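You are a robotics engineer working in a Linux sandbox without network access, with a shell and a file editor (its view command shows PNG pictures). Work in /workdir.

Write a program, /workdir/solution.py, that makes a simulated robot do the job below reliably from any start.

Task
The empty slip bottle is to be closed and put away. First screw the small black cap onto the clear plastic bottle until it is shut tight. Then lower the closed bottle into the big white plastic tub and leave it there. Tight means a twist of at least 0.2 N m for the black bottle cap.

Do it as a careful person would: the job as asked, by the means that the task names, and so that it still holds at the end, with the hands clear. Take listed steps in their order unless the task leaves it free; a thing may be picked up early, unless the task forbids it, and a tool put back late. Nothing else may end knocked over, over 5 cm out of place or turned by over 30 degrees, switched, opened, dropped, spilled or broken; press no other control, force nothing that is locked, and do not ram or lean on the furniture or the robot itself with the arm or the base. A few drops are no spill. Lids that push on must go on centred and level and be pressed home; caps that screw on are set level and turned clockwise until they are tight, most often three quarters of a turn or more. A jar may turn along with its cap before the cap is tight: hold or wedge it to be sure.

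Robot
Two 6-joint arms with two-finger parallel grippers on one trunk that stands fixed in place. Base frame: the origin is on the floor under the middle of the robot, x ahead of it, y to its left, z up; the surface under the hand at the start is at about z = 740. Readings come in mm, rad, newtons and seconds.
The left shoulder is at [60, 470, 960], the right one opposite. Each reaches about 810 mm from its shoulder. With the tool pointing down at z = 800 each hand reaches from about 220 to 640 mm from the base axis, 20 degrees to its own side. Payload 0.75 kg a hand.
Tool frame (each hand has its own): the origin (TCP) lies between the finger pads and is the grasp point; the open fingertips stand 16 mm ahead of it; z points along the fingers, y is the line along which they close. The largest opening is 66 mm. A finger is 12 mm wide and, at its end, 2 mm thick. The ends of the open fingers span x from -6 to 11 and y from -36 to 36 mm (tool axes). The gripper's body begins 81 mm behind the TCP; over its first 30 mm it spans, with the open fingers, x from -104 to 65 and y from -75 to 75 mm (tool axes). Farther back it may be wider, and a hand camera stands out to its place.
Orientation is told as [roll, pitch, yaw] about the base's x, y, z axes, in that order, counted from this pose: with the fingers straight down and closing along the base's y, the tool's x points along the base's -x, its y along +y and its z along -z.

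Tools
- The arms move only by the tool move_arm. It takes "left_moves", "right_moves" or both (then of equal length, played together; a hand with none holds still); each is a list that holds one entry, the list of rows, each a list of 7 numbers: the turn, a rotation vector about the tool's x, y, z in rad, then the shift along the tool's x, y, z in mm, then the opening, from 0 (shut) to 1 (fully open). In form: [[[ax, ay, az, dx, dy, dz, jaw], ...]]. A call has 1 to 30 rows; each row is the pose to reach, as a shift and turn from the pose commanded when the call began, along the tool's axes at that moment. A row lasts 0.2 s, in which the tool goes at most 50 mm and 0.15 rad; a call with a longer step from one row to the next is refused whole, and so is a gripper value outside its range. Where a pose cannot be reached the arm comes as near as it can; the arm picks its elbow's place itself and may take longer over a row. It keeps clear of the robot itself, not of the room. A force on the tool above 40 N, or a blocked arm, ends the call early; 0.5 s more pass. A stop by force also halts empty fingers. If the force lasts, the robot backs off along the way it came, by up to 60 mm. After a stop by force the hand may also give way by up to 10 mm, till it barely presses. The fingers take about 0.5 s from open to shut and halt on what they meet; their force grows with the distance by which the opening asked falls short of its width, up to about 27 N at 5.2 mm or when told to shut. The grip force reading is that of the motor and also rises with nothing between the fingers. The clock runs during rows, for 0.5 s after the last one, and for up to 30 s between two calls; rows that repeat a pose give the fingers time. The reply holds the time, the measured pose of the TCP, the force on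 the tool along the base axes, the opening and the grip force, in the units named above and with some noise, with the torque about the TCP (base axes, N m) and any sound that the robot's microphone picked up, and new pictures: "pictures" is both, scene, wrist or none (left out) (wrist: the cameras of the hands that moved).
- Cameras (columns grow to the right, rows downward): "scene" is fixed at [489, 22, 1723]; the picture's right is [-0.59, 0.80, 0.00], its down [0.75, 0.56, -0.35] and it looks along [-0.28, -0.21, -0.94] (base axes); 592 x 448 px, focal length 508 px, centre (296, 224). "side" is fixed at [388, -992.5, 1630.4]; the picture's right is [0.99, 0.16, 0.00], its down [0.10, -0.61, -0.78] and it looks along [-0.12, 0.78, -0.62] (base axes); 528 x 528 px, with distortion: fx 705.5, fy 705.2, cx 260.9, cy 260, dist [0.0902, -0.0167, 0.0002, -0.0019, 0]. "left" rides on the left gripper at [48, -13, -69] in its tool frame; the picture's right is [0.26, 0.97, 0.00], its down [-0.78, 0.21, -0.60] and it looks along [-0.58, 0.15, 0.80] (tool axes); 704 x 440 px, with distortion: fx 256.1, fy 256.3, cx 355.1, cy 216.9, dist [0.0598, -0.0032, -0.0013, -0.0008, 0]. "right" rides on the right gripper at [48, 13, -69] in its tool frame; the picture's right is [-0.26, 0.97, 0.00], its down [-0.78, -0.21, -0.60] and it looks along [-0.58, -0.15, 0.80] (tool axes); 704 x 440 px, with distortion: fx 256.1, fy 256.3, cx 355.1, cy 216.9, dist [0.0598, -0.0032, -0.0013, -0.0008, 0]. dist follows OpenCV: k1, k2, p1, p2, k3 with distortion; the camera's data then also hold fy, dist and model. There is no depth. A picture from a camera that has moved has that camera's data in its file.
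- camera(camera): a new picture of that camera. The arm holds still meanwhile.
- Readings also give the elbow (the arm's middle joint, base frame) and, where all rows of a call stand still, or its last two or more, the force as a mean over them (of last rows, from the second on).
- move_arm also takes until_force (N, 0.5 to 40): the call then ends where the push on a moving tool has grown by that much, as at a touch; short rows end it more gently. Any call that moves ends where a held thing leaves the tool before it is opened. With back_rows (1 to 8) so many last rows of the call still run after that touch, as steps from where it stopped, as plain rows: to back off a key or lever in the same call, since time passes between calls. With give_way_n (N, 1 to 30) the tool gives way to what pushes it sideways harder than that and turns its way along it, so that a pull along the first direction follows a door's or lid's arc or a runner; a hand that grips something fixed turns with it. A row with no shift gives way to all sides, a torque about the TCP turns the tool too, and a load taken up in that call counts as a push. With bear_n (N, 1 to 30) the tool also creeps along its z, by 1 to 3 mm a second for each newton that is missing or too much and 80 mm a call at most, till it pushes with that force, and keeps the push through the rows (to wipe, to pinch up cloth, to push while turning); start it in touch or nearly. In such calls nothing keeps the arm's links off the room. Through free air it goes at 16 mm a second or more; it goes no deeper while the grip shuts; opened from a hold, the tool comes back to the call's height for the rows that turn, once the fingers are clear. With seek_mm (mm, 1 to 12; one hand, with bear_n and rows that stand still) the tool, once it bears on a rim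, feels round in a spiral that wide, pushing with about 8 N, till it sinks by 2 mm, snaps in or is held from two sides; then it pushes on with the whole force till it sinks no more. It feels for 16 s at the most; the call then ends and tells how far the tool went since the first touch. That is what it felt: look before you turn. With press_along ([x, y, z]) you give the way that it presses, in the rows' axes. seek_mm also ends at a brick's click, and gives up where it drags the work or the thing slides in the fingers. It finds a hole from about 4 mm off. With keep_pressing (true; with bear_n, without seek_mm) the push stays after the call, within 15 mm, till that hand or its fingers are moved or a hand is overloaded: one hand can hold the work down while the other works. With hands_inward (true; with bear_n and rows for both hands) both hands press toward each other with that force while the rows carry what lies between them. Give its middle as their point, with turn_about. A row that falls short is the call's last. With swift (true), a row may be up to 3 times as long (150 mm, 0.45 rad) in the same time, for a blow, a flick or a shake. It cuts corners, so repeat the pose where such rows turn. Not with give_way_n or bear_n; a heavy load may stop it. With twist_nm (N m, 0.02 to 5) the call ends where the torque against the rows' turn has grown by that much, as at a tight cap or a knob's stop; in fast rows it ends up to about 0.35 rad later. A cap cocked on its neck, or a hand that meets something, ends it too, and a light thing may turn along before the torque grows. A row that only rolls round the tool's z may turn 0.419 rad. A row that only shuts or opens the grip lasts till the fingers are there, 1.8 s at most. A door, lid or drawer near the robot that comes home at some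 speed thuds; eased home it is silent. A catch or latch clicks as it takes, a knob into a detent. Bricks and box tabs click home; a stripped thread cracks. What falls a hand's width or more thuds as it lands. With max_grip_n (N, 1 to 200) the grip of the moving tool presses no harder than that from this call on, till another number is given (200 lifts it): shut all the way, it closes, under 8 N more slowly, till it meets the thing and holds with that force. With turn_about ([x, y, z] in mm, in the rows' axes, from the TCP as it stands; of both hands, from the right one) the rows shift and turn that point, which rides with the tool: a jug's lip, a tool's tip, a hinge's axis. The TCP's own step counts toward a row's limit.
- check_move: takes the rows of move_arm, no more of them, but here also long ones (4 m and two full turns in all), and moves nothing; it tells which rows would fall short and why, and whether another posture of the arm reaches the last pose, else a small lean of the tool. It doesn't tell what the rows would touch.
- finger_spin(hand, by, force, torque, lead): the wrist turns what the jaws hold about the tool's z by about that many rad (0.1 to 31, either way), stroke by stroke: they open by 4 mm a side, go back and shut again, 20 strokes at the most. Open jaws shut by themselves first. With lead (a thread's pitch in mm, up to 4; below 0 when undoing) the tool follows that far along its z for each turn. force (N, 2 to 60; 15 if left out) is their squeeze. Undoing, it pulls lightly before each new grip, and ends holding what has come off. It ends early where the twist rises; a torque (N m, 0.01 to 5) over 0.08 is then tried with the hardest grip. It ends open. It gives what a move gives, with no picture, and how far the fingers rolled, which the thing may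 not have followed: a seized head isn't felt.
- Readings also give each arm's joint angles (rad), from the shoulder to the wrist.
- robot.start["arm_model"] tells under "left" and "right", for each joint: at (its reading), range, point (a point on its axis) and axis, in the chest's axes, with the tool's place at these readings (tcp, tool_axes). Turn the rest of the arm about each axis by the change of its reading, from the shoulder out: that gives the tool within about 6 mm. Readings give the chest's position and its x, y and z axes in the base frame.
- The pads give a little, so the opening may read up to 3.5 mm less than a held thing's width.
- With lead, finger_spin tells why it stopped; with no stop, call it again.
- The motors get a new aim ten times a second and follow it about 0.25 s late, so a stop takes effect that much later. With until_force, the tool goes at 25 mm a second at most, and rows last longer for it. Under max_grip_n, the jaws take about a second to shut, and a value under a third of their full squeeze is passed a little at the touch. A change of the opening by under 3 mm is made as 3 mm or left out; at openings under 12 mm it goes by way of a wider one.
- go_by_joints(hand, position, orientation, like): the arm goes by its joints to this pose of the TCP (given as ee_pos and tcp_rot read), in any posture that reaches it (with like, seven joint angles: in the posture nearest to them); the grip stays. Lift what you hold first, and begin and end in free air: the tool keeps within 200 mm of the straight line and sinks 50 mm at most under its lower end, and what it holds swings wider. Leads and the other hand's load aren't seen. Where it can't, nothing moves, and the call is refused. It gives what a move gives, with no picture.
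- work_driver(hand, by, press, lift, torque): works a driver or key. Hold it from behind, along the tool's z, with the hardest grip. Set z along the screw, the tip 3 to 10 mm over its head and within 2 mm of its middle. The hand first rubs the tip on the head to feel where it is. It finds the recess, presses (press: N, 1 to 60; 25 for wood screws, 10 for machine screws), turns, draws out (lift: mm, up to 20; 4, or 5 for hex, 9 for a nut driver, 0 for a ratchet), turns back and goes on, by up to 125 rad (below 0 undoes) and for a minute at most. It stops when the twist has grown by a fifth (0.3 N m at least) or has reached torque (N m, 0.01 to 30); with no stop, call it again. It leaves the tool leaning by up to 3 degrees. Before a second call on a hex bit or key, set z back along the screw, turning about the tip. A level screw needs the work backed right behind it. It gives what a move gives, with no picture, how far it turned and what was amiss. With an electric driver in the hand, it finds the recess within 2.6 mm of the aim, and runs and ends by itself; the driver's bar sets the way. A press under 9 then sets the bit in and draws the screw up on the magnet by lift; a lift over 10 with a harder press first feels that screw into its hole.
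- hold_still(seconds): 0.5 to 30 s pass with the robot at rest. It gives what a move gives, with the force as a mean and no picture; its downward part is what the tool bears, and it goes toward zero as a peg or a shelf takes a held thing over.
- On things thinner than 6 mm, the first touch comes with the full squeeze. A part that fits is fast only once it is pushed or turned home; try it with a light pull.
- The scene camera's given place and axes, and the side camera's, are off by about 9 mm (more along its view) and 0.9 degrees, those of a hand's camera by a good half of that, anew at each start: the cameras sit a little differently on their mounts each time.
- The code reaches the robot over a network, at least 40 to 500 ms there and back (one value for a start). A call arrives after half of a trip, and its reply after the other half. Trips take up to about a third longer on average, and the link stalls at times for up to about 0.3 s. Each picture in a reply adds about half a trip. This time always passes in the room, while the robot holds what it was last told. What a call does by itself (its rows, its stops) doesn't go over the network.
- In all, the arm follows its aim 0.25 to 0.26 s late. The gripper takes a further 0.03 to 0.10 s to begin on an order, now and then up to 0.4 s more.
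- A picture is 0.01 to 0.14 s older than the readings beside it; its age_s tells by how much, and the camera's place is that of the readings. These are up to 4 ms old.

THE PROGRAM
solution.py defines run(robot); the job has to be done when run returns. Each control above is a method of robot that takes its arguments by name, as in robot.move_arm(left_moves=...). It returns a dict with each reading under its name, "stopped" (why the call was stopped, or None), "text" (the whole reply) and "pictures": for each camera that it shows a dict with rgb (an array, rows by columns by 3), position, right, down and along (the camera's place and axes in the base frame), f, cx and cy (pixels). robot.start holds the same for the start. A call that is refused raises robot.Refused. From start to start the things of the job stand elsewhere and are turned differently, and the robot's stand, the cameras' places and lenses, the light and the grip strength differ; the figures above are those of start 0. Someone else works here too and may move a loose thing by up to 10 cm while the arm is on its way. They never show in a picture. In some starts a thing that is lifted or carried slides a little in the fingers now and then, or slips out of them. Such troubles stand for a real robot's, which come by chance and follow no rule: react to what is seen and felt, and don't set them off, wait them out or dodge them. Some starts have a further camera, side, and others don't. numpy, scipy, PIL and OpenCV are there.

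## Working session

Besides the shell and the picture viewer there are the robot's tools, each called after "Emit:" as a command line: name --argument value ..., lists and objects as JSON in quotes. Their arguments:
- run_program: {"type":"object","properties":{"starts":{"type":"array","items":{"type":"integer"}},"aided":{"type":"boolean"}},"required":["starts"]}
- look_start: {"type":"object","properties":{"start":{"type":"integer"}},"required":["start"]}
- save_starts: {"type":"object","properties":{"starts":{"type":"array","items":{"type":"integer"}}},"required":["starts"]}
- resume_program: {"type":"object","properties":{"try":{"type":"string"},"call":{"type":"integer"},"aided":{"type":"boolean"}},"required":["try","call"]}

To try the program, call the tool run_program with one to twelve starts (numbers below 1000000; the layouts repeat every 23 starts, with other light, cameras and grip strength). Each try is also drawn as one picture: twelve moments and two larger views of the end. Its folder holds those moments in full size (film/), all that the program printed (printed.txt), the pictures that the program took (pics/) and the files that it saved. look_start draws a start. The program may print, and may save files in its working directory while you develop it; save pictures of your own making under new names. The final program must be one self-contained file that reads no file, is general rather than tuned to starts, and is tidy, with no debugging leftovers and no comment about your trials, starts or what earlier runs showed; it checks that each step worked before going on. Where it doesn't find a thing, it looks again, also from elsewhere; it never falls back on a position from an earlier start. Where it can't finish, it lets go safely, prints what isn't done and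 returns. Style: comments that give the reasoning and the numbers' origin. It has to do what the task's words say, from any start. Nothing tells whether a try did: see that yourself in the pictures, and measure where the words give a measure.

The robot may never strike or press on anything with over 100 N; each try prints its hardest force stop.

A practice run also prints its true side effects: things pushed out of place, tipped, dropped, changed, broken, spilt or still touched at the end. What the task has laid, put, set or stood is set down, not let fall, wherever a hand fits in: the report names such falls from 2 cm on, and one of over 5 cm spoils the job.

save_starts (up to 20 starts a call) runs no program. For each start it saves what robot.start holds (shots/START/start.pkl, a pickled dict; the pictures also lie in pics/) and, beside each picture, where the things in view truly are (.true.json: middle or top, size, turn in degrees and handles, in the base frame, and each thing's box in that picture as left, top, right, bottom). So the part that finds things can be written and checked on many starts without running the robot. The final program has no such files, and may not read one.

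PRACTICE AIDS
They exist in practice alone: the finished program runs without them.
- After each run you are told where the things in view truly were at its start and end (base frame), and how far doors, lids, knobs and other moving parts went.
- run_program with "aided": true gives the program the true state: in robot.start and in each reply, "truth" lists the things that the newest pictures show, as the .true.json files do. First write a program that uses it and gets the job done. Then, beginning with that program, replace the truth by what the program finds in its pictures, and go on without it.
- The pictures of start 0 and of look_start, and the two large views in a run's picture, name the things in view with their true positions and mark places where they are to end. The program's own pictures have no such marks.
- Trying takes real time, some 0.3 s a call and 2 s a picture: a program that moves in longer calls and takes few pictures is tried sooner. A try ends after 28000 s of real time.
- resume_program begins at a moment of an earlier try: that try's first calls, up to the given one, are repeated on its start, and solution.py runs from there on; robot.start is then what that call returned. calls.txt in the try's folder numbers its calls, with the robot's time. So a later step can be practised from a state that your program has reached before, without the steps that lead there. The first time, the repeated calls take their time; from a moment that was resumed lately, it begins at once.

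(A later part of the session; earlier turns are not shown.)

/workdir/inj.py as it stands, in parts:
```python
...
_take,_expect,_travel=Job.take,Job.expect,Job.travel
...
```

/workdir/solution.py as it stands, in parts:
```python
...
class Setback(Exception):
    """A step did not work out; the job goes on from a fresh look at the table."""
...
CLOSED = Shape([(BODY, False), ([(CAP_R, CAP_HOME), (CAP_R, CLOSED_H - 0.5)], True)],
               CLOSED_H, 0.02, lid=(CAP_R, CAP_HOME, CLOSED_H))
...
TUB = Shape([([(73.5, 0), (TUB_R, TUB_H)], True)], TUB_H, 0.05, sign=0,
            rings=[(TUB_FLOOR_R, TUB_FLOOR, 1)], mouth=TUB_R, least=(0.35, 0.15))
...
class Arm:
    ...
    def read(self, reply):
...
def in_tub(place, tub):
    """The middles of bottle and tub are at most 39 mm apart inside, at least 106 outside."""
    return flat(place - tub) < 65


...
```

```bash
cd /workdir && cat src/b_vision.py
```

```text
# ---------------------------------------------------------------------------------------
# Seeing. All three things are bodies of revolution of known size, so the outline in a
# single picture gives a thing's place and its axis.
# ---------------------------------------------------------------------------------------

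# From close by a true outline mostly scores 0.6 to 0.95, and the bare table under 0.4.
SOUND_SCORE, LEAST_SCORE = 0.55, 0.45


class Shape:
    """A body of revolution: convex parts, each a list of (radius, height) from the foot up.

    rings are further circles that show as edges, as (radius, height, sign); the sign of an
    edge is +1 where its outside is brighter, -1 where its inside is, 0 where either may be.
    least is the score and the visible share from which an outline is taken for real.
    """

    def __init__(self, parts, height, contrast, sign=1, rings=(), mouth=None, lid=None,
                 least=(LEAST_SCORE, 0.25)):
        self.parts, self.height, self.contrast, self.least = parts, height, contrast, least
        self.sign, self.rings, self.mouth, self.lid = sign, rings, mouth, lid
        self.middle = (min(z for part, _ in parts for _, z in part) + height) / 2

    def shows(self, sighting):
        return sighting.score > self.least[0] and sighting.share > self.least[1]

    def outline(self, foot, axis, eye, step):
        """Edge points seen from eye, about step apart, with tangents, outward ways, signs."""
        frame = swing(UP, axis)
        eye = frame.T @ (eye - foot)
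        far, bearing = max(flat(eye), 1e-6), np.arctan2(eye[1], eye[0])
        rows = []   # radius, height, bearing, rise of the tangent (r, z; 0, 0 = round), sign

        def circle(radius):
            count = max(12, int(2 * np.pi * radius / step))
            return bearing + (np.arange(count) + 0.5) * 2 * np.pi / count

        def facing(low, high, theta):
            return ((high[1] - low[1]) * (far * np.cos(theta - bearing) - low[0])
                    - (high[0] - low[0]) * (eye[2] - low[1])) > 0

        for part, closed_top in self.parts:
            full = [(0, part[0][1])] + part + [(0, part[-1][1])]
            for (r0, z0), (r1, z1) in zip(part, part[1:]):   # where the view grazes a wall
                cosine = (r0 + (r1 - r0) * (eye[2] - z0) / (z1 - z0)) / far
                if abs(cosine) < 1:
                    off = np.arccos(cosine)
                    sight = unit(np.array([far - r0 * cosine, r0 * np.sin(off), eye[2] - z0]))
                    wall = np.array([(r1 - r0) * cosine, -(r1 - r0) * np.sin(off), z1 - z0])
                    count = int(round(np.linalg.norm(np.cross(wall, sight)) / step))
                    for t in (np.arange(count) + 0.5) / max(count, 1):
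                        for theta in (bearing - off, bearing + off):
                            rows.append((r0 + t * (r1 - r0), z0 + t * (z1 - z0), theta,
                                         r1 - r0, z1 - z0, self.sign))
            for i in range(1, len(full) - (1 if closed_top else 2)):   # where it grazes a rim
                theta = circle(full[i][0])
                edge = facing(full[i - 1], full[i], theta) != facing(full[i], full[i + 1], theta)
                rows += [(*full[i], t, 0, 0, self.sign) for t in theta[edge]]
        for radius, height, sign in self.rings:
            theta = circle(radius)
            if not self.mouth:   # only the near side of a top differs from the silhouette
                theta = theta[far * np.cos(theta - bearing) > 1.3 * radius]
            rows += [(radius, height, t, 0, 0, sign) for t in theta]

        radius, height, theta, rise_r, rise_z, sign = np.array(rows).reshape(-1, 6).T
        out = np.c_[np.cos(theta), np.sin(theta), 0 * theta]
        points = out * radius[:, None] + height[:, None] * UP
        round_ = (rise_z == 0)[:, None]
        tangents = np.where(round_, np.cross(UP, out), out * rise_r[:, None] + rise_z[:, None] * UP)

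        def crossing(level):
            t = (level - height) / (eye[2] - height)
            return np.linalg.norm((points + t[:, None] * (eye - points))[:, :2], axis=1)

        seen = np.ones(len(points), bool)
        if self.mouth:   # a ring on the floor shows only through the mouth
            seen = (radius != self.rings[0][0]) | (crossing(self.height) < self.mouth - 3)
        if self.lid:     # the cap hides what lies behind it
            wide, low, high = self.lid
            seen = (height >= low) | (np.minimum(crossing(low), crossing(high)) > wide + 1.5)
        return (points[seen] @ frame.T + foot, unit(tangents[seen]) @ frame.T,
                out[seen] @ frame.T, sign[seen])


# Sizes are measured from pictures of the things. contrast is the step in log brightness per
# pixel that counts as a clear edge: the bottle shows only as a thin dark line.
BODY = [(31.3, 0), (33, 3.3), (33, 85), (32.2, 89), (17, 113)]
CAP_R, CAP_H, NECK_R, BOTTLE_H, CLOSED_H = 19.5, 16.0, 17.0, 130.0, 133.5
CAP_HOME = CLOSED_H - CAP_H   # the tight cap's lower edge over the bottle's foot
TUB_R, TUB_H, TUB_FLOOR_R, TUB_FLOOR = 87.0, 131.0, 71.5, 4.0
BOTTLE = Shape([(BODY, False), ([(NECK_R, 113), (NECK_R, BOTTLE_H)], False)], BOTTLE_H, 0.02)
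# The cap's shadow is as dark as the cap, and hides up to half of its outline.
CAP = Shape([([(CAP_R, 0), (CAP_R, CAP_H - 0.5)], True)], CAP_H, 0.05,
            rings=[(CAP_R - 0.5, CAP_H, -1)], least=(0.33, 0.25))
CLOSED = Shape([(BODY, False), ([(CAP_R, CAP_HOME), (CAP_R, CLOSED_H - 0.5)], True)],
               CLOSED_H, 0.02, lid=(CAP_R, CAP_HOME, CLOSED_H))
# Against the white tub the closed bottle shows only by its cap, whose top mirrors the room
# and may be brighter or darker than what lies behind it.
CAP_ON_TOP = Shape(CLOSED.parts[1:], CLOSED_H, 0.05, sign=0, rings=[(CAP_R - 0.5, CLOSED_H, -1)])
# Shade blurs the edge of the tub's floor, and a hand above it sees only an arc of its rim.
TUB = Shape([([(73.5, 0), (TUB_R, TUB_H)], True)], TUB_H, 0.05, sign=0,
            rings=[(TUB_FLOOR_R, TUB_FLOOR, 1)], mouth=TUB_R, least=(0.35, 0.15))
NAMES = {CAP: "cap", BOTTLE: "bottle", CLOSED: "bottle", TUB: "tub"}

# A finger's end in the tool frame, measured in the hand cameras' pictures: its corners
# along x, its reach along z, its thickness, and the slopes (x, y per mm back) of the two
# long edges that the camera sees as its outline.
TIP_X, TIP_Z, TIP_THICK = (8.0, -2.0), 17.0, 1.35
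OUTER_SLOPE, INNER_SLOPE = (0.208, 0.413), (-0.348, 0.094)
# The corners of the wedge-shaped window in its inner face, as x and distance from the tip.
WINDOW = [(7.2, 45.0), (1.9, 17.8), (-7.75, 45.0)]


def finger_corners(width, side, back):
    """A finger's outline from its outer edge round the tip to its inner edge."""
    y = width / 2
    corners = np.array([
        [TIP_X[0] + back * OUTER_SLOPE[0], y + TIP_THICK + back * OUTER_SLOPE[1], TIP_Z - back],
        [TIP_X[0], y + TIP_THICK, TIP_Z], [TIP_X[0], y, TIP_Z], [TIP_X[1], y, TIP_Z],
        [TIP_X[1] + back * INNER_SLOPE[0], y + back * INNER_SLOPE[1], TIP_Z - back]])
    return corners * [1, side, 1]


class Sighting:
    """Where a thing seems to stand, which way its axis points and how well the outline fits."""

    def __init__(self, foot, axis, score=0.0, share=0.0):
        self.foot, self.axis = np.array(foot, float), unit(np.array(axis, float))
        self.score, self.share = score, share

    def at(self, height):
        return self.foot + height * self.axis

    def moved(self, rotation, shift):
        return Sighting(rotation @ self.foot + shift, rotation @ self.axis, self.score, self.share)

    def merit(self):
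        """The score, discounted where less than 60 % of the outline is in view."""
        return self.score * min(1.0, self.share / 0.6)


class View:
    """One picture with its camera."""

    def __init__(self, picture):
        self.eye = np.array(picture["position"], float)
        u, _, vt = np.linalg.svd(np.array([picture[k] for k in ("right", "down", "along")]).T)
        self.axes = u @ vt
        self.focal = np.array([picture["f"], picture.get("fy", picture["f"])])
        self.centre = np.array([picture["cx"], picture["cy"]])
        self.dist = picture.get("dist", np.zeros(5))
        self.rgb = picture["rgb"]
        logs = np.log(self.rgb.astype(np.float32) + 8)
        # Log brightness makes edges alike in any light. The table is brown and the things
        # are neutral, so some red-minus-blue is added for them to stand out the more.
        warmth = cv2.GaussianBlur(logs[..., 0] - logs[..., 2], (0, 0), 0.7)
        self.grey = cv2.GaussianBlur(logs.mean(2) + 0.5 * warmth, (0, 0), 0.7)
        self.free = np.zeros(self.grey.shape, np.uint8)   # 1 where nothing of the hand shows
        self.free[3:-3, 3:-3] = 1

    def project(self, points):
        local = (points - self.eye) @ self.axes
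        depth = np.maximum(local[..., 2], 1.0)
        x, y = np.clip(local[..., 0] / depth, -2, 2), np.clip(local[..., 1] / depth, -2, 2)
        k1, k2, p1, p2, k3 = self.dist
        r2 = x * x + y * y
        gain = 1 + r2 * (k1 + r2 * (k2 + r2 * k3))
        bent = np.stack([x * gain + 2 * p1 * x * y + p2 * (r2 + 2 * x * x),
                         y * gain + p1 * (r2 + 2 * y * y) + 2 * p2 * x * y], -1)
        return bent * self.focal + self.centre

    def cover(self, pixels, margin=4):
        """Leave the convex hull of these pixels out of all fits."""
        hull = cv2.convexHull(np.round(pixels).astype(np.int32))
        cv2.fillConvexPoly(self.free, hull, 0)
        cv2.polylines(self.free, [hull], True, 0, 2 * margin)

    def cells(self, pixels):
        rows, columns = self.free.shape
        return (np.clip(np.rint(pixels[..., 1]).astype(int), 0, rows - 1),
                np.clip(np.rint(pixels[..., 0]).astype(int), 0, columns - 1))

    def edges(self, points, tangents, outward):
        """The pixels of edge points, their outward normals, and how far each moves along its
        normal for a mm along the base's x, y and z."""
        pixels = self.project(points)
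        slopes = np.stack([self.project(points + 0.01 * e) - pixels for e in np.eye(3)], -1) / 0.01
        along = np.einsum("nij,nj->ni", slopes, tangents)
        normals = unit(np.c_[along[:, 1], -along[:, 0]] + 1e-12)
        gains = np.einsum("ni,nij->nj", normals, slopes)
        flip = np.where((gains * outward).sum(1) < 0, -1.0, 1.0)[:, None]
        return pixels, normals * flip, gains * flip

    def profiles(self, pixels, normals, signs, reach):
        """Edge strength across each edge point, every quarter pixel out to +-reach."""
        offsets = np.arange(-reach - 0.5, reach + 0.51, 0.25)
        across = pixels[:, None] + offsets[:, None] * normals[:, None]
        sideways = np.c_[-normals[:, 1], normals[:, 0]][:, None]
        # Three parallel lines are averaged against the grain; the difference between the
        # outer two tells of an edge that runs some other way.
        lines = [map_coordinates(self.grey, (across + k * sideways).T[::-1], order=1,
                                 mode="nearest").T for k in (-1.5, 0, 1.5)]
        mean = sum(lines) / 3
        step = mean[:, 4:] - mean[:, :-4]
        step = np.where(signs[:, None] == 0, np.abs(step), step * signs[:, None])
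        step -= np.abs(lines[2] - lines[0])[:, 2:-2] / 3
        return offsets[2:-2], np.maximum(step, 0) * self.free[self.cells(across[:, 2:-2])]

    def match(self, model, move, state, prior, contrast, reach):
        """Fit a model's edges to the picture. Returns the state, the score and the visible share.

        model(state) gives the edge points, tangents, outward ways, signs, the point that turns
        are taken about, and the state's present distance from the prior; move(state, d) shifts
        and turns it by the six numbers d; prior is the inverse of the guess's covariance.
        """
        draws = np.random.default_rng(0).standard_normal((6000, 6))
        draws[0] = 0
        # Random trials get near the best fit from afar, then least squares finish it.
        stages = [(r, True) for r in (reach, reach, reach / 2, reach / 2, 3) if r >= 3]
        for span, rough in stages + [(2.5, False), (2, False), (2, False), (2, False), (4, None)]:
            points, tangents, outward, signs, pivot, drift = model(state)
            pixels, normals, gains = self.edges(points, tangents, outward)
            seen = self.free[self.cells(pixels)] > 0
            if seen.sum() < 12:
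                return state, 0.0, 0.0
            jac = np.c_[gains, np.cross(points - pivot, gains)][seen]
            offsets, steps = self.profiles(pixels[seen], normals[seen], signs[seen], round(span))
            strength = np.tanh(steps / contrast)
            if rough is None:
                # An outline is an edge with a quiet outside; clutter has edges everywhere.
                on, off = strength[:, np.abs(offsets) <= 0.75], strength[:, offsets >= 3]
                return state, on.max(1).mean() - 0.5 * off.mean(), seen.mean()
            if rough:
                smooth = gaussian_filter1d(strength, max(span / 2, 2), axis=1, mode="constant")
                smooth[:, [0, -1]] = 0
                scatter = np.linalg.inv(jac.T @ jac / len(jac) / (span / 5) ** 2 + prior)
                trials = draws @ np.linalg.cholesky(scatter).T
                index = np.clip(np.rint((trials @ jac.T - offsets[0]) * 4).astype(int),
                                0, len(offsets) - 1)
                merit = smooth[np.arange(len(jac)), index].mean(1)
                merit -= 0.004 * ((trials + drift) @ prior * (trials + drift)).sum(1)
                change = trials[np.argmax(merit)]
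            else:
                pull = steps ** 3 * np.exp(-0.5 * np.square(offsets / (span / 2)))
                misses = (pull * offsets).sum(1) / (pull.sum(1) + 1e-15)
                weights = strength.max(1) ** 2 / (1 + np.square(misses / (span / 4)))
                # Errors along an outline go together, so a point counts as 0.7 px, not less.
                weighted = jac.T * weights / 0.7 ** 2
                change = np.linalg.solve(weighted @ jac + prior, weighted @ misses - prior @ drift)
            state = move(state, change)

    def fit(self, shape, guess, shift=(30, 30, 12), tilt=0.06, reach=12, axes=np.eye(3)):
        """Refine a guess that is good to about shift along and tilt about these axes."""
        middle = shape.middle
        step = np.linalg.norm(guess.at(middle) - self.eye) / self.focal[0] * 3   # 3 px apart

        def model(s):
            drift = np.r_[s.at(middle) - guess.at(middle), np.cross(guess.axis, s.axis)]
            return *shape.outline(s.foot, s.axis, self.eye, step), s.at(middle), drift

        def move(s, d):
            axis = turn(d[3:]) @ s.axis
            return Sighting(s.at(middle) + d[:3] - middle * axis, axis)

        root = np.kron(np.eye(2), axes) / np.r_[shift, np.ones(3) * tilt]
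        found, score, share = self.match(model, move, guess, root @ root.T, shape.contrast, reach)
        return Sighting(found.foot, found.axis, score, share)

    def scan(self, shape, low, high, level):
        """Score the outline on a grid of places between two corners, standing on this level."""
        slope = [cv2.Sobel(self.grey, cv2.CV_32F, *d) / 8 for d in ((1, 0), (0, 1))]
        maps = []
        for theta in np.arange(16) * np.pi / 8:
            c, s = np.cos(theta), np.sin(theta)
            step = c * slope[0] + s * slope[1] - np.abs(c * slope[1] - s * slope[0])
            maps.append(cv2.dilate(np.tanh(np.maximum(step, 0) / shape.contrast), np.ones((3, 3))))
        maps = np.array(maps, np.float32)
        maps = np.concatenate([maps, np.maximum(maps, np.roll(maps, 8, 0))])   # either sign
        maps = (maps - [cv2.blur(m, (15, 15)) for m in maps]) * self.free
        # The outline changes slowly with the place, so one serves a tile of 30 mm.
        tile = np.mgrid[-15:15:2.5, -15:15:2.5].reshape(2, -1).T
        tile = np.c_[tile, np.zeros(len(tile))]
        places, scores = [], []
        for x in np.arange(low[0] + 15, high[0] + 15, 30):
            for y in np.arange(low[1] + 15, high[1] + 15, 30):
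                foot = np.array([x, y, level])
                *edge, signs = shape.outline(foot, UP, self.eye, shape.height / 50 + 3)
                if len(signs) < 12:
                    continue
                pixels, normals, _ = self.edges(*edge)
                if self.free[self.cells(pixels)].mean() < 0.15:
                    continue
                bins = np.rint(np.arctan2(normals[:, 1], normals[:, 0]) * 8 / np.pi).astype(int)
                bins = (bins + 8 * (signs < 0)) % 16 + 16 * (signs == 0)
                rows, columns = self.cells(self.project(edge[0] + tile[:, None]))
                seen = self.free[rows, columns].mean(1)
                scores.append(maps[bins, rows, columns].mean(1) / np.sqrt(np.maximum(seen, 0.4)))
                places.append(foot + tile)
        if not places:
            return np.zeros((0, 3)), np.zeros(0)
        return np.concatenate(places), np.concatenate(scores)

    def search(self, shape, low, high, level, tilt, count=4):
        """The likeliest places of a thing between two corners, best first."""
        places, scores = self.scan(shape, low, high, level)
        found = []
        while len(found) < count and len(scores):
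            best = places[np.argmax(scores)]
            reach = np.clip(16 * self.focal[0] / np.linalg.norm(best - self.eye), 3, 16)
            found.append(self.fit(shape, Sighting(best, UP), tilt=tilt,
                                  reach=reach if tilt > 0.03 else 3))
            others = np.linalg.norm(places - best, axis=1) > 20
            places, scores = places[others], scores[others]
        return sorted(found, key=Sighting.merit, reverse=True)

    def clutter(self, places, radius):
        """The strongest edge within radius of each place: low where the table is bare."""
        soft = cv2.GaussianBlur(self.grey, (0, 0), 1.0)
        edges = np.hypot(cv2.Sobel(soft, cv2.CV_32F, 1, 0), cv2.Sobel(soft, cv2.CV_32F, 0, 1)) / 8
        edges[self.free == 0] = np.inf
        disc = [(x, y, 0) for x in range(-radius, radius + 1, 4)
                for y in range(-radius, radius + 1, 4) if np.hypot(x, y) <= radius]
        return edges[self.cells(self.project(places[:, None] + disc))].max(1)

    def locate_camera(self):
        """Where a hand camera really sits, from its view of the two open fingers' ends.

        The camera's given place has to be in the tool frame, and so is the result.
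        """
        points, tangents, outward = [], [], []
        for side in (-1, 1):
            corners = finger_corners(OPEN, side, 45)
            window = np.array([[x, side * (OPEN / 2 + back * INNER_SLOPE[1]), TIP_Z - back]
                               for x, back in WINDOW])
            for (a, b), count in ((corners[:2], 14), (corners[2:4], 8), (corners[3:], 14),
                                  (window[:2], 10), (window[1:], 10)):
                for t in np.linspace(0.1, 0.9, count):
                    point = a + t * (b - a)
                    points.append(point)
                    tangents.append(unit(b - a))
                    outward.append(point - corners.mean(0) * [1, 1, 0] - [0, 0, min(point[2], 7)])
        points, tangents, outward = np.array(points), np.array(tangents), np.array(outward)

        # Moving the fingers one way looks like moving the camera the other way.
        def model(s):
            moved = (points - self.eye) @ turn(s[3:]).T + self.eye + s[:3]
            return moved, tangents, outward, np.zeros(len(points)), self.eye, s

        prior = np.diag(np.r_[6, 6, 6, 0.006, 0.006, 0.006] ** -2)   # the mounts' errors as given
        fits = [self.match(model, np.add, np.r_[x, y, z, 0, 0, 0], prior, 0.1, 20)
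                for x, z in ((-6, 6), (0, 0), (6, -6)) for y in (-4, 4)]
        state, score, _ = max(fits, key=lambda f: f[1])
        back = turn(-state[3:])
        return self.eye - back @ state[:3], back @ self.axes, score

    def cover_fingers(self, tcp, axes, width):
        for side in (-1, 1):
            # Behind 55 mm a finger bulges outward and then runs off the picture.
            bulge = np.array([[22, width / 2 + 36, -36], [22, width / 2 + 60, -60],
                              [-30, width / 2 + 4, -65]]) * [1, side, 1]
            corners = np.vstack([finger_corners(width, side, 55), bulge])
            self.cover(self.project(corners @ axes.T + tcp))

    def cover_thing(self, shape, thing):
        self.cover(self.project(shape.outline(thing.foot, thing.axis, self.eye, 2)[0]))
```

```bash
cd /workdir && cat inj.py && cat wrap.py && cat build.py && python3 pool.py 026
```

```text
import os
CASES=eval(open('/workdir/cases.txt').read())
for CASE in CASES:
    try: os.close(os.open(f'/workdir/claim/{CASE}',os.O_CREAT|os.O_EXCL)); break
    except FileExistsError: pass
print('CASE',CASE); done=[]
def drop(arm):
    done.append(1); arm.grip(50); arm.grip(0); print('DROPPED'); arm.lose_command(); raise Halt('injected slip')
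_take,_expect,_travel=Job.take,Job.expect,Job.travel
def take(self,arm,shape,*a,**k):
    out=_take(self,arm,shape,*a,**k)
    if not done and (CASE,shape) in(('caplow',CAP),('closedlow',CLOSED),('openlow',BOTTLE)): drop(arm)
    if not done and CASE.startswith('caphigh') and shape is CAP: arm.move(arm.tcp+120*UP); drop(arm)
    if not done and CASE.startswith('closedmid') and shape is CLOSED: arm.move(arm.tcp+50*UP); drop(arm)
    return out
def expect(self,arm,view,shape,*a,**k):
    if shape is TUB:
        if not done and CASE.startswith('intub'): drop(arm)
        if (not done and CASE=='tubmiss') or CASE=='tubnever': done.append(1); raise Setback('injected miss')
    return _expect(self,arm,view,shape,*a,**k)
Job.take,Job.expect=take,expect
_bear,_roll=Arm.bear,Arm.roll; cnt=[0]
def silent(arm):
    # the robot eases off, and the program's idea of the command stays as it was
    done.append(1); c=arm.command.copy(); _bear(arm,0); arm.command=c; print('SILENT RESET')
def roll(self,by,pace=.4):
    if CASE=='silentroll' and pace==.1 and not done:
        cnt[0]+=1
        if cnt[0]==2: silent(self)
    return _roll(self,by,pace)
def bear(self,f):
    if f>20: cnt.append(1)
    if CASE=='silentend' and f==0 and len(cnt)>1 and not done: silent(self)
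    return _bear(self,f)
Arm.bear,Arm.roll=bear,roll
import sys,time; sys.path.insert(0,'/workdir')
import dev
from dev import *
dev.KEEP=('command','checks','skew','lens','jaw')
SN={CAP_ON_TOP:'TOP',CAP:'CAP',BOTTLE:'BOT',CLOSED:'CLO',TUB:'TUB'}
_run=run; FITS=[]; LEARN=[]
def trace(r):
    def wrapm(cls,name,after):
        f=getattr(cls,name)
        def g(self,*a,**k):
            try: out=f(self,*a,**k)
            except Exception as e:
                if cls is not Arm: print(f'  !! {name}: {e!r}'[:200])
                raise
            after(self,out,*a,**k); return out
        setattr(cls,name,g)
    n=lambda: r.base+len(r.log)
    def tl(arm,t): 
        i=arm.inward(t); return f'tool {i.foot} tilt {np.degrees(np.cross(-UP,i.axis))[:2]} s{t.score:.2f}/{t.share:.2f}'
    def spot(job,out,arm,view,shape,*a,**k):
        print(f'  [{n()}] {arm.name[0]} spot {SN[shape]}',(f'{out.foot} {tl(arm,out)} skew {np.degrees(rotvec(arm.skew))[:2]}' if out else None),f'tcp {arm.tcp}',rel(r))
    wrapm(Job,'spot',spot)
    wrapm(Load,'look',lambda l,out,**k: print(f'  [{n()}] load {SN[l.shape]} {tl(l.arm,l.now())} w{l.arm.width}'))
    wrapm(Job,'glance',lambda job,out,v: print(f'  [{n()}] glance',out,{SN[k]:job.places[k][:2].round().tolist() for k in v if k in job.places}))
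    wrapm(Job,'survey',lambda job,out: print(f'[{n()}] survey',{SN[k]:v[:2].round().tolist() for k,v in job.places.items()},[(k.split()[-1],t['centre'][:2]) for k,t in r.truth.items() if k.split()[-1] in('bottle','cap','tub')]))
    wrapm(Arm,'calibrate',lambda a,out,v: print(f'  cal {a.name[0]} {a.lens[0]} {a.lens[2]:.2f}'))
    wrapm(Arm,'roll',lambda a,out,by,pace=.4: a.jaw==0 and by>0 and print(f'  [{n()}] roll {a.rolled():.2f} T {a.twist:.2f} F {a.force} tcp {a.tcp} w{a.width}',rel(r)))
    wrapm(Arm,'bear',lambda a,out,f: print(f'  [{n()}] bear {f} F {a.force} tcp {a.tcp}'))
    wrapm(Arm,'sink',lambda a,out,tcp,*x,**k: print(f'  [{n()}] sink {out} miss {a.tcp-tcp} F {a.force}'))
    wrapm(Arm,'grip',lambda a,out,w: print(f'  [{n()}] grip {a.name[0]} {w} -> {a.width} {r.last[a.name+"_grip_force"]}N'))
    for name in('put_aside','take','set_cap','run_down','tighten','stow','set_down','reach_for','put_back'):
        def deco(name):
            f=getattr(Job,name)
            def g(self,*a,**k):
                print(f'[{n()}] t={r.last["clock"]} {name}',[SN.get(x,getattr(x,'name',None)) if isinstance(x,(Shape,Arm)) else np.round(x,2).tolist() for x in a if not callable(x)],k)
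                return f(self,*a,**k)
            setattr(Job,name,g)
        deco(name)
    m0=Arm.move
    def move(self,tcp,axes=None,pace=40,touching=False):
        t0=self.tcp; m0(self,tcp,axes,pace,touching); LEARN.append((n(),self.name,touching,tcp-t0,self.tcp-tcp,self.checks.copy()))
    Arm.move=move
    f0=View.fit
    def fit(self,shape,guess,*a,**k):
        out=f0(self,shape,guess,*a,**k); FITS.append((n(),SN.get(shape,'?'),self.eye.copy(),self.axes.copy(),out.foot,out.axis,out.score,out.share)); return out
    View.fit=fit
    i0=Job.__init__
    def init(self,robot): i0(self,robot); r.arms=self.arms; r.job=self
    Job.__init__=init
def run(robot):
    r=Spy(robot,0); trace(r); t=time.process_time()
    try: _run(r)
    finally:
        r.save(); pickle.dump(FITS,open('fits.pkl','wb')); pickle.dump(LEARN,open('learn.pkl','wb'))
        snd=[(i+1,e[2]['sound']) for i,e in enumerate(r.log) if e[0]!='camera' and e[2].get('sound')]
        print('END cpu',round(time.process_time()-t),'sounds',snd[:6]); print(' '*3000)
import glob,sys
parts=[open(f).read().strip('\n') for f in sorted(glob.glob('/workdir/src/*.py'))]
txt='\n\n\n'.join(parts)+'\n'
open('/workdir/core.py','w').write(txt)
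if len(sys.argv)>1:
    extra='' if sys.argv[1]=='final' else '\n\n'+open(sys.argv[1]).read()
    open('/workdir/solution.py','w').write(txt+extra)
026_start165 total 353.0 idle 0.075 grip 27 plateau n 4 T 0.265 Fz 26.8 ratio 0.0116 first stroke 313.0 Fmax 33
```

```bash
cd /workdir && python3 - <<'E'
s=open('inj.py').read()
s=s.replace("    return _expect(self,arm,view,shape,*a,**k)\n","    if CASE.startswith('endmiss') and not done and shape is CLOSED and in_tub(self.places[CLOSED],self.places[TUB]): done.append(1); raise Setback('injected end miss')\n    return _expect(self,arm,view,shape,*a,**k)\n")
open('inj.py','w').write(s)
E
cat inj.py wrap.py > wrap_inj.py && echo "['endmiss','silentroll','intub','tubnever']" > cases.txt && rm -f claim/* && python3 build.py wrap_inj.py && python3 -c "import ast;ast.parse(open('solution.py').read())"
```

```text
(no output)
```

Emit:
run_program --starts '[114,119,137,142]' --aided true

```text
start 114: the program ran to its end; ended at 321 s after 145 calls; force stops 0; side effects: none; picture: runs/027_start114/film.png
truly, at the start (base frame, mm): slip bottle middle [265.0, 40.0, 804.0], turned 145.0 degrees; reclaim tub middle [444.0, -191.0, 805.0], turned -166.0 degrees; black bottle cap middle [360.0, 140.0, 747.0], turned -90.0 degrees; wire scoring tool middle [473.0, 259.0, 746.0], turned -86.0 degrees
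truly, at the end (base frame, mm): slip bottle middle [442.0, -189.0, 808.0], turned 60.0 degrees; reclaim tub middle [444.0, -191.0, 805.0], turned -166.0 degrees; black bottle cap middle [442.0, -189.0, 869.0], turned -28.0 degrees; slip brush middle [468.0, 470.0, 746.0], turned -93.0 degrees; wire scoring tool middle [473.0, 259.0, 746.0], turned -86.0 degrees; wooden spoon middle [512.0, 400.0, 747.0], turned -89.0 degrees

start 119: the program ran to its end; ended at 318 s after 143 calls; force stops 0; side effects: none; picture: runs/027_start119/film.png
truly, at the start (base frame, mm): slip bottle middle [384.0, 29.0, 804.0], turned -80.0 degrees; reclaim tub middle [405.0, -182.0, 805.0], turned 145.0 degrees; black bottle cap middle [360.0, 140.0, 747.0], turned -90.0 degrees; wire scoring tool middle [473.0, 259.0, 746.0], turned -86.0 degrees; wooden spoon middle [512.0, 400.0, 747.0], turned -89.0 degrees
truly, at the end (base frame, mm): slip bottle middle [403.0, -176.0, 808.0], turned 134.0 degrees; reclaim tub middle [405.0, -182.0, 805.0], turned 145.0 degrees; black bottle cap middle [403.0, -176.0, 869.0], turned -89.0 degrees; slip brush middle [468.0, 470.0, 746.0], turned -93.0 degrees; wire scoring tool middle [473.0, 259.0, 746.0], turned -86.0 degrees; wooden spoon middle [512.0, 400.0, 747.0], turned -89.0 degrees

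start 137: the program ran to its end; ended at 253 s after 123 calls; force stops 0; side effects: none; picture: runs/027_start137/film.png
truly, at the start (base frame, mm): slip bottle middle [265.0, 40.0, 804.0], turned 145.0 degrees; reclaim tub middle [444.0, -191.0, 805.0], turned -166.0 degrees; black bottle cap middle [360.0, 140.0, 747.0], turned -90.0 degrees; wire scoring tool middle [473.0, 259.0, 746.0], turned -86.0 degrees
truly, at the end (base frame, mm): slip bottle middle [444.0, -189.0, 808.0], turned -40.0 degrees; reclaim tub middle [444.0, -191.0, 805.0], turned -166.0 degrees; black bottle cap middle [444.0, -189.0, 869.0], turned -120.0 degrees; slip brush middle [468.0, 470.0, 746.0], turned -93.0 degrees; wire scoring tool middle [473.0, 259.0, 746.0], turned -86.0 degrees; wooden spoon middle [512.0, 400.0, 747.0], turned -89.0 degrees

start 142: the program ran to its end; ended at 1057 s after 451 calls; force stops 0; side effects: none; picture: runs/027_start142/film.png
truly, at the start (base frame, mm): slip bottle middle [384.0, 29.0, 804.0], turned -80.0 degrees; reclaim tub middle [405.0, -182.0, 805.0], turned 145.0 degrees; black bottle cap middle [360.0, 140.0, 747.0], turned -90.0 degrees; wire scoring tool middle [473.0, 259.0, 746.0], turned -86.0 degrees
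truly, at the end (base frame, mm): slip bottle middle [300.0, 47.0, 804.0], turned 58.0 degrees; reclaim tub middle [405.0, -182.0, 805.0], turned 145.0 degrees; slip brush middle [468.0, 470.0, 746.0], turned -93.0 degrees; black bottle cap middle [300.0, 47.0, 865.0], turned -136.0 degrees; wire scoring tool middle [473.0, 259.0, 746.0], turned -86.0 degrees; wooden spoon middle [512.0, 400.0, 747.0], turned -89.0 degrees
```

```bash
cd /workdir && for s in 114 119 137 142; do echo "=== $s"; grep -aE "CASE|Setback|DROPPED|SILENT|tight|stands|Not done|END|survey" runs/027_start$s/printed.txt | cut -c1-220; done; python3 pool.py 027
```

```text
=== 114
CASE intub
[6] survey {'BOT': [279.0, 34.0], 'TUB': [452.0, -195.0], 'CAP': [373.0, 132.0]} [('bottle', [265.0, 40.0]), ('tub', [444.0, -191.0]), ('cap', [360.0, 140.0])]
[52] t=115.1 tighten [] {}
The cap is tight: it has had a twist of 0.29 N m.
DROPPED
Setback: injected slip
[113] survey {'CLO': [477.0, -196.0], 'TUB': [455.0, -193.0]} [('bottle', [456.0, -193.0]), ('tub', [444.0, -191.0]), ('cap', [456.0, -193.0])]
The closed bottle stands in the tub.
END cpu 87 sounds []
=== 119
CASE endmiss
[6] survey {'BOT': [380.0, 29.0], 'TUB': [402.0, -181.0], 'CAP': [351.0, 138.0]} [('bottle', [384.0, 29.0]), ('tub', [405.0, -182.0]), ('cap', [360.0, 140.0])]
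[44] t=101.0 tighten [] {}
The cap is tight: it has had a twist of 0.26 N m.
Setback: injected end miss
[115] survey {'CLO': [391.0, -182.0], 'TUB': [396.0, -182.0]} [('bottle', [400.0, -184.0]), ('tub', [405.0, -182.0]), ('cap', [400.0, -184.0])]
The closed bottle stands in the tub.
END cpu 89 sounds []
=== 137
CASE silentroll
[6] survey {'BOT': [272.0, 28.0], 'TUB': [441.0, -203.0], 'CAP': [367.0, 129.0]} [('bottle', [265.0, 40.0]), ('tub', [444.0, -191.0]), ('cap', [360.0, 140.0])]
[48] t=109.8 tighten [] {}
SILENT RESET
The cap is tight: it has had a twist of 0.29 N m.
The closed bottle stands in the tub.
END cpu 48 sounds []
=== 142
CASE tubnever
[6] survey {'BOT': [376.0, 35.0], 'TUB': [403.0, -176.0], 'CAP': [356.0, 139.0]} [('bottle', [384.0, 29.0]), ('tub', [405.0, -182.0]), ('cap', [360.0, 140.0])]
[77] t=154.4 tighten [] {}
The cap is tight: it has had a twist of 0.28 N m.
Setback: injected miss
[149] survey {'CLO': [294.0, 33.0], 'TUB': [397.0, -170.0]} [('bottle', [301.0, 25.0]), ('tub', [405.0, -182.0]), ('cap', [301.0, 25.0])]
Setback: injected miss
[183] survey {'CLO': [289.0, 40.0], 'TUB': [398.0, -176.0]} [('bottle', [302.0, 28.0]), ('tub', [405.0, -182.0]), ('cap', [302.0, 28.0])]
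Setback: injected miss
[218] survey {'CLO': [290.0, 36.0], 'TUB': [400.0, -170.0]} [('bottle', [302.0, 28.0]), ('tub', [405.0, -182.0]), ('cap', [302.0, 28.0])]
Setback: injected miss
[252] survey {'CLO': [296.0, 35.0], 'TUB': [400.0, -172.0]} [('bottle', [302.0, 29.0]), ('tub', [405.0, -182.0]), ('cap', [302.0, 29.0])]
Setback: injected miss
[286] survey {'CLO': [296.0, 41.0], 'TUB': [397.0, -170.0]} [('bottle', [303.0, 32.0]), ('tub', [405.0, -182.0]), ('cap', [303.0, 32.0])]
Setback: injected miss
[319] survey {'CLO': [292.0, 50.0], 'TUB': [398.0, -175.0]} [('bottle', [303.0, 36.0]), ('tub', [405.0, -182.0]), ('cap', [303.0, 36.0])]
Setback: injected miss
[354] survey {'CLO': [289.0, 46.0], 'TUB': [400.0, -170.0]} [('bottle', [302.0, 38.0]), ('tub', [405.0, -182.0]), ('cap', [302.0, 38.0])]
Setback: injected miss
[388] survey {'CLO': [295.0, 46.0], 'TUB': [400.0, -173.0]} [('bottle', [301.0, 41.0]), ('tub', [405.0, -182.0]), ('cap', [301.0, 41.0])]
Setback: injected miss
[422] survey {'CLO': [294.0, 54.0], 'TUB': [397.0, -170.0]} [('bottle', [301.0, 45.0]), ('tub', [405.0, -182.0]), ('cap', [301.0, 45.0])]
Setback: injected miss
Not done: the bottle has not been stood in the tub.
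END cpu 330 sounds []
027_start114 total 351.0 idle 0.065 grip 32 plateau n 5 T 0.288 Fz 28.3 ratio 0.0118 first stroke 316.0 Fmax 34
027_start119 total 351.0 idle 0.070 grip 27 plateau n 9 T 0.258 Fz 24.8 ratio 0.0122 first stroke 312.0 Fmax 29
027_start137 total 354.0 idle 0.077 grip 20 plateau n 12 T 0.263 Fz 22.8 ratio 0.0135 first stroke 313.0 Fmax 29
027_start142 total 351.0 idle 0.062 grip 26 plateau n 14 T 0.264 Fz 26.2 ratio 0.0118 first stroke 309.0 Fmax 31
```

```bash
cd /workdir && python3 build.py final && cp -r src old/src_028 && cp solution.py old/solution_028.py && wc -l solution.py && awk 'length>100{print FILENAME": "FNR": "length}' solution.py; python3 -m pyflakes solution.py 2>&1 | head; grep -nE "open\(|pickle|truth|import " solution.py; python3 - <<'E'
import ast,re,collections
s=open('/workdir/solution.py').read()
t=ast.parse(s)
names=set()
for n in ast.walk(t):
    if isinstance(n,(ast.FunctionDef,ast.ClassDef)): names.add(n.name)
    if isinstance(n,ast.Name) and isinstance(n.ctx,ast.Store): names.add(n.id)
    if isinstance(n,ast.Attribute) and isinstance(n.ctx,ast.Store): names.add(n.attr)
    if isinstance(n,ast.arg): names.add(n.arg)
for n in sorted(names):
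    if len(re.findall(r'\b'+re.escape(n)+r'\b',s))<2: print('only once:',n)
E
```

```text
1291 solution.py
python3.13: No module named pyflakes
13:from contextlib import suppress
15:import cv2
16:import numpy as np
17:from scipy.ndimage import gaussian_filter1d, map_coordinates
18:from scipy.spatial.transform import Rotation
only once: run
```

Emit:
run_program --starts '[200]'

```text
start 200: the program ran to its end; ended at 278 s after 143 calls; force stops 0; side effects: none; picture: runs/028_start200/film.png
truly, at the start (base frame, mm): slip bottle middle [352.0, -24.0, 804.0], turned -86.0 degrees; reclaim tub middle [524.0, -160.0, 805.0], turned 172.0 degrees; black bottle cap middle [360.0, 140.0, 747.0], turned -90.0 degrees; wire scoring tool middle [473.0, 259.0, 746.0], turned -86.0 degrees
truly, at the end (base frame, mm): slip bottle middle [522.0, -160.0, 809.0], turned 0.0 degrees; reclaim tub middle [523.0, -160.0, 805.0], turned 172.0 degrees; slip brush middle [468.0, 470.0, 746.0], turned -93.0 degrees; wire scoring tool middle [473.0, 259.0, 746.0], turned -86.0 degrees; wooden spoon middle [512.0, 400.0, 747.0], turned -89.0 degrees; black bottle cap middle [522.0, -160.0, 869.0], turned 127.0 degrees
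The cap is tight: it has had a twist of 0.28 N m.
The closed bottle stands in the tub.
```

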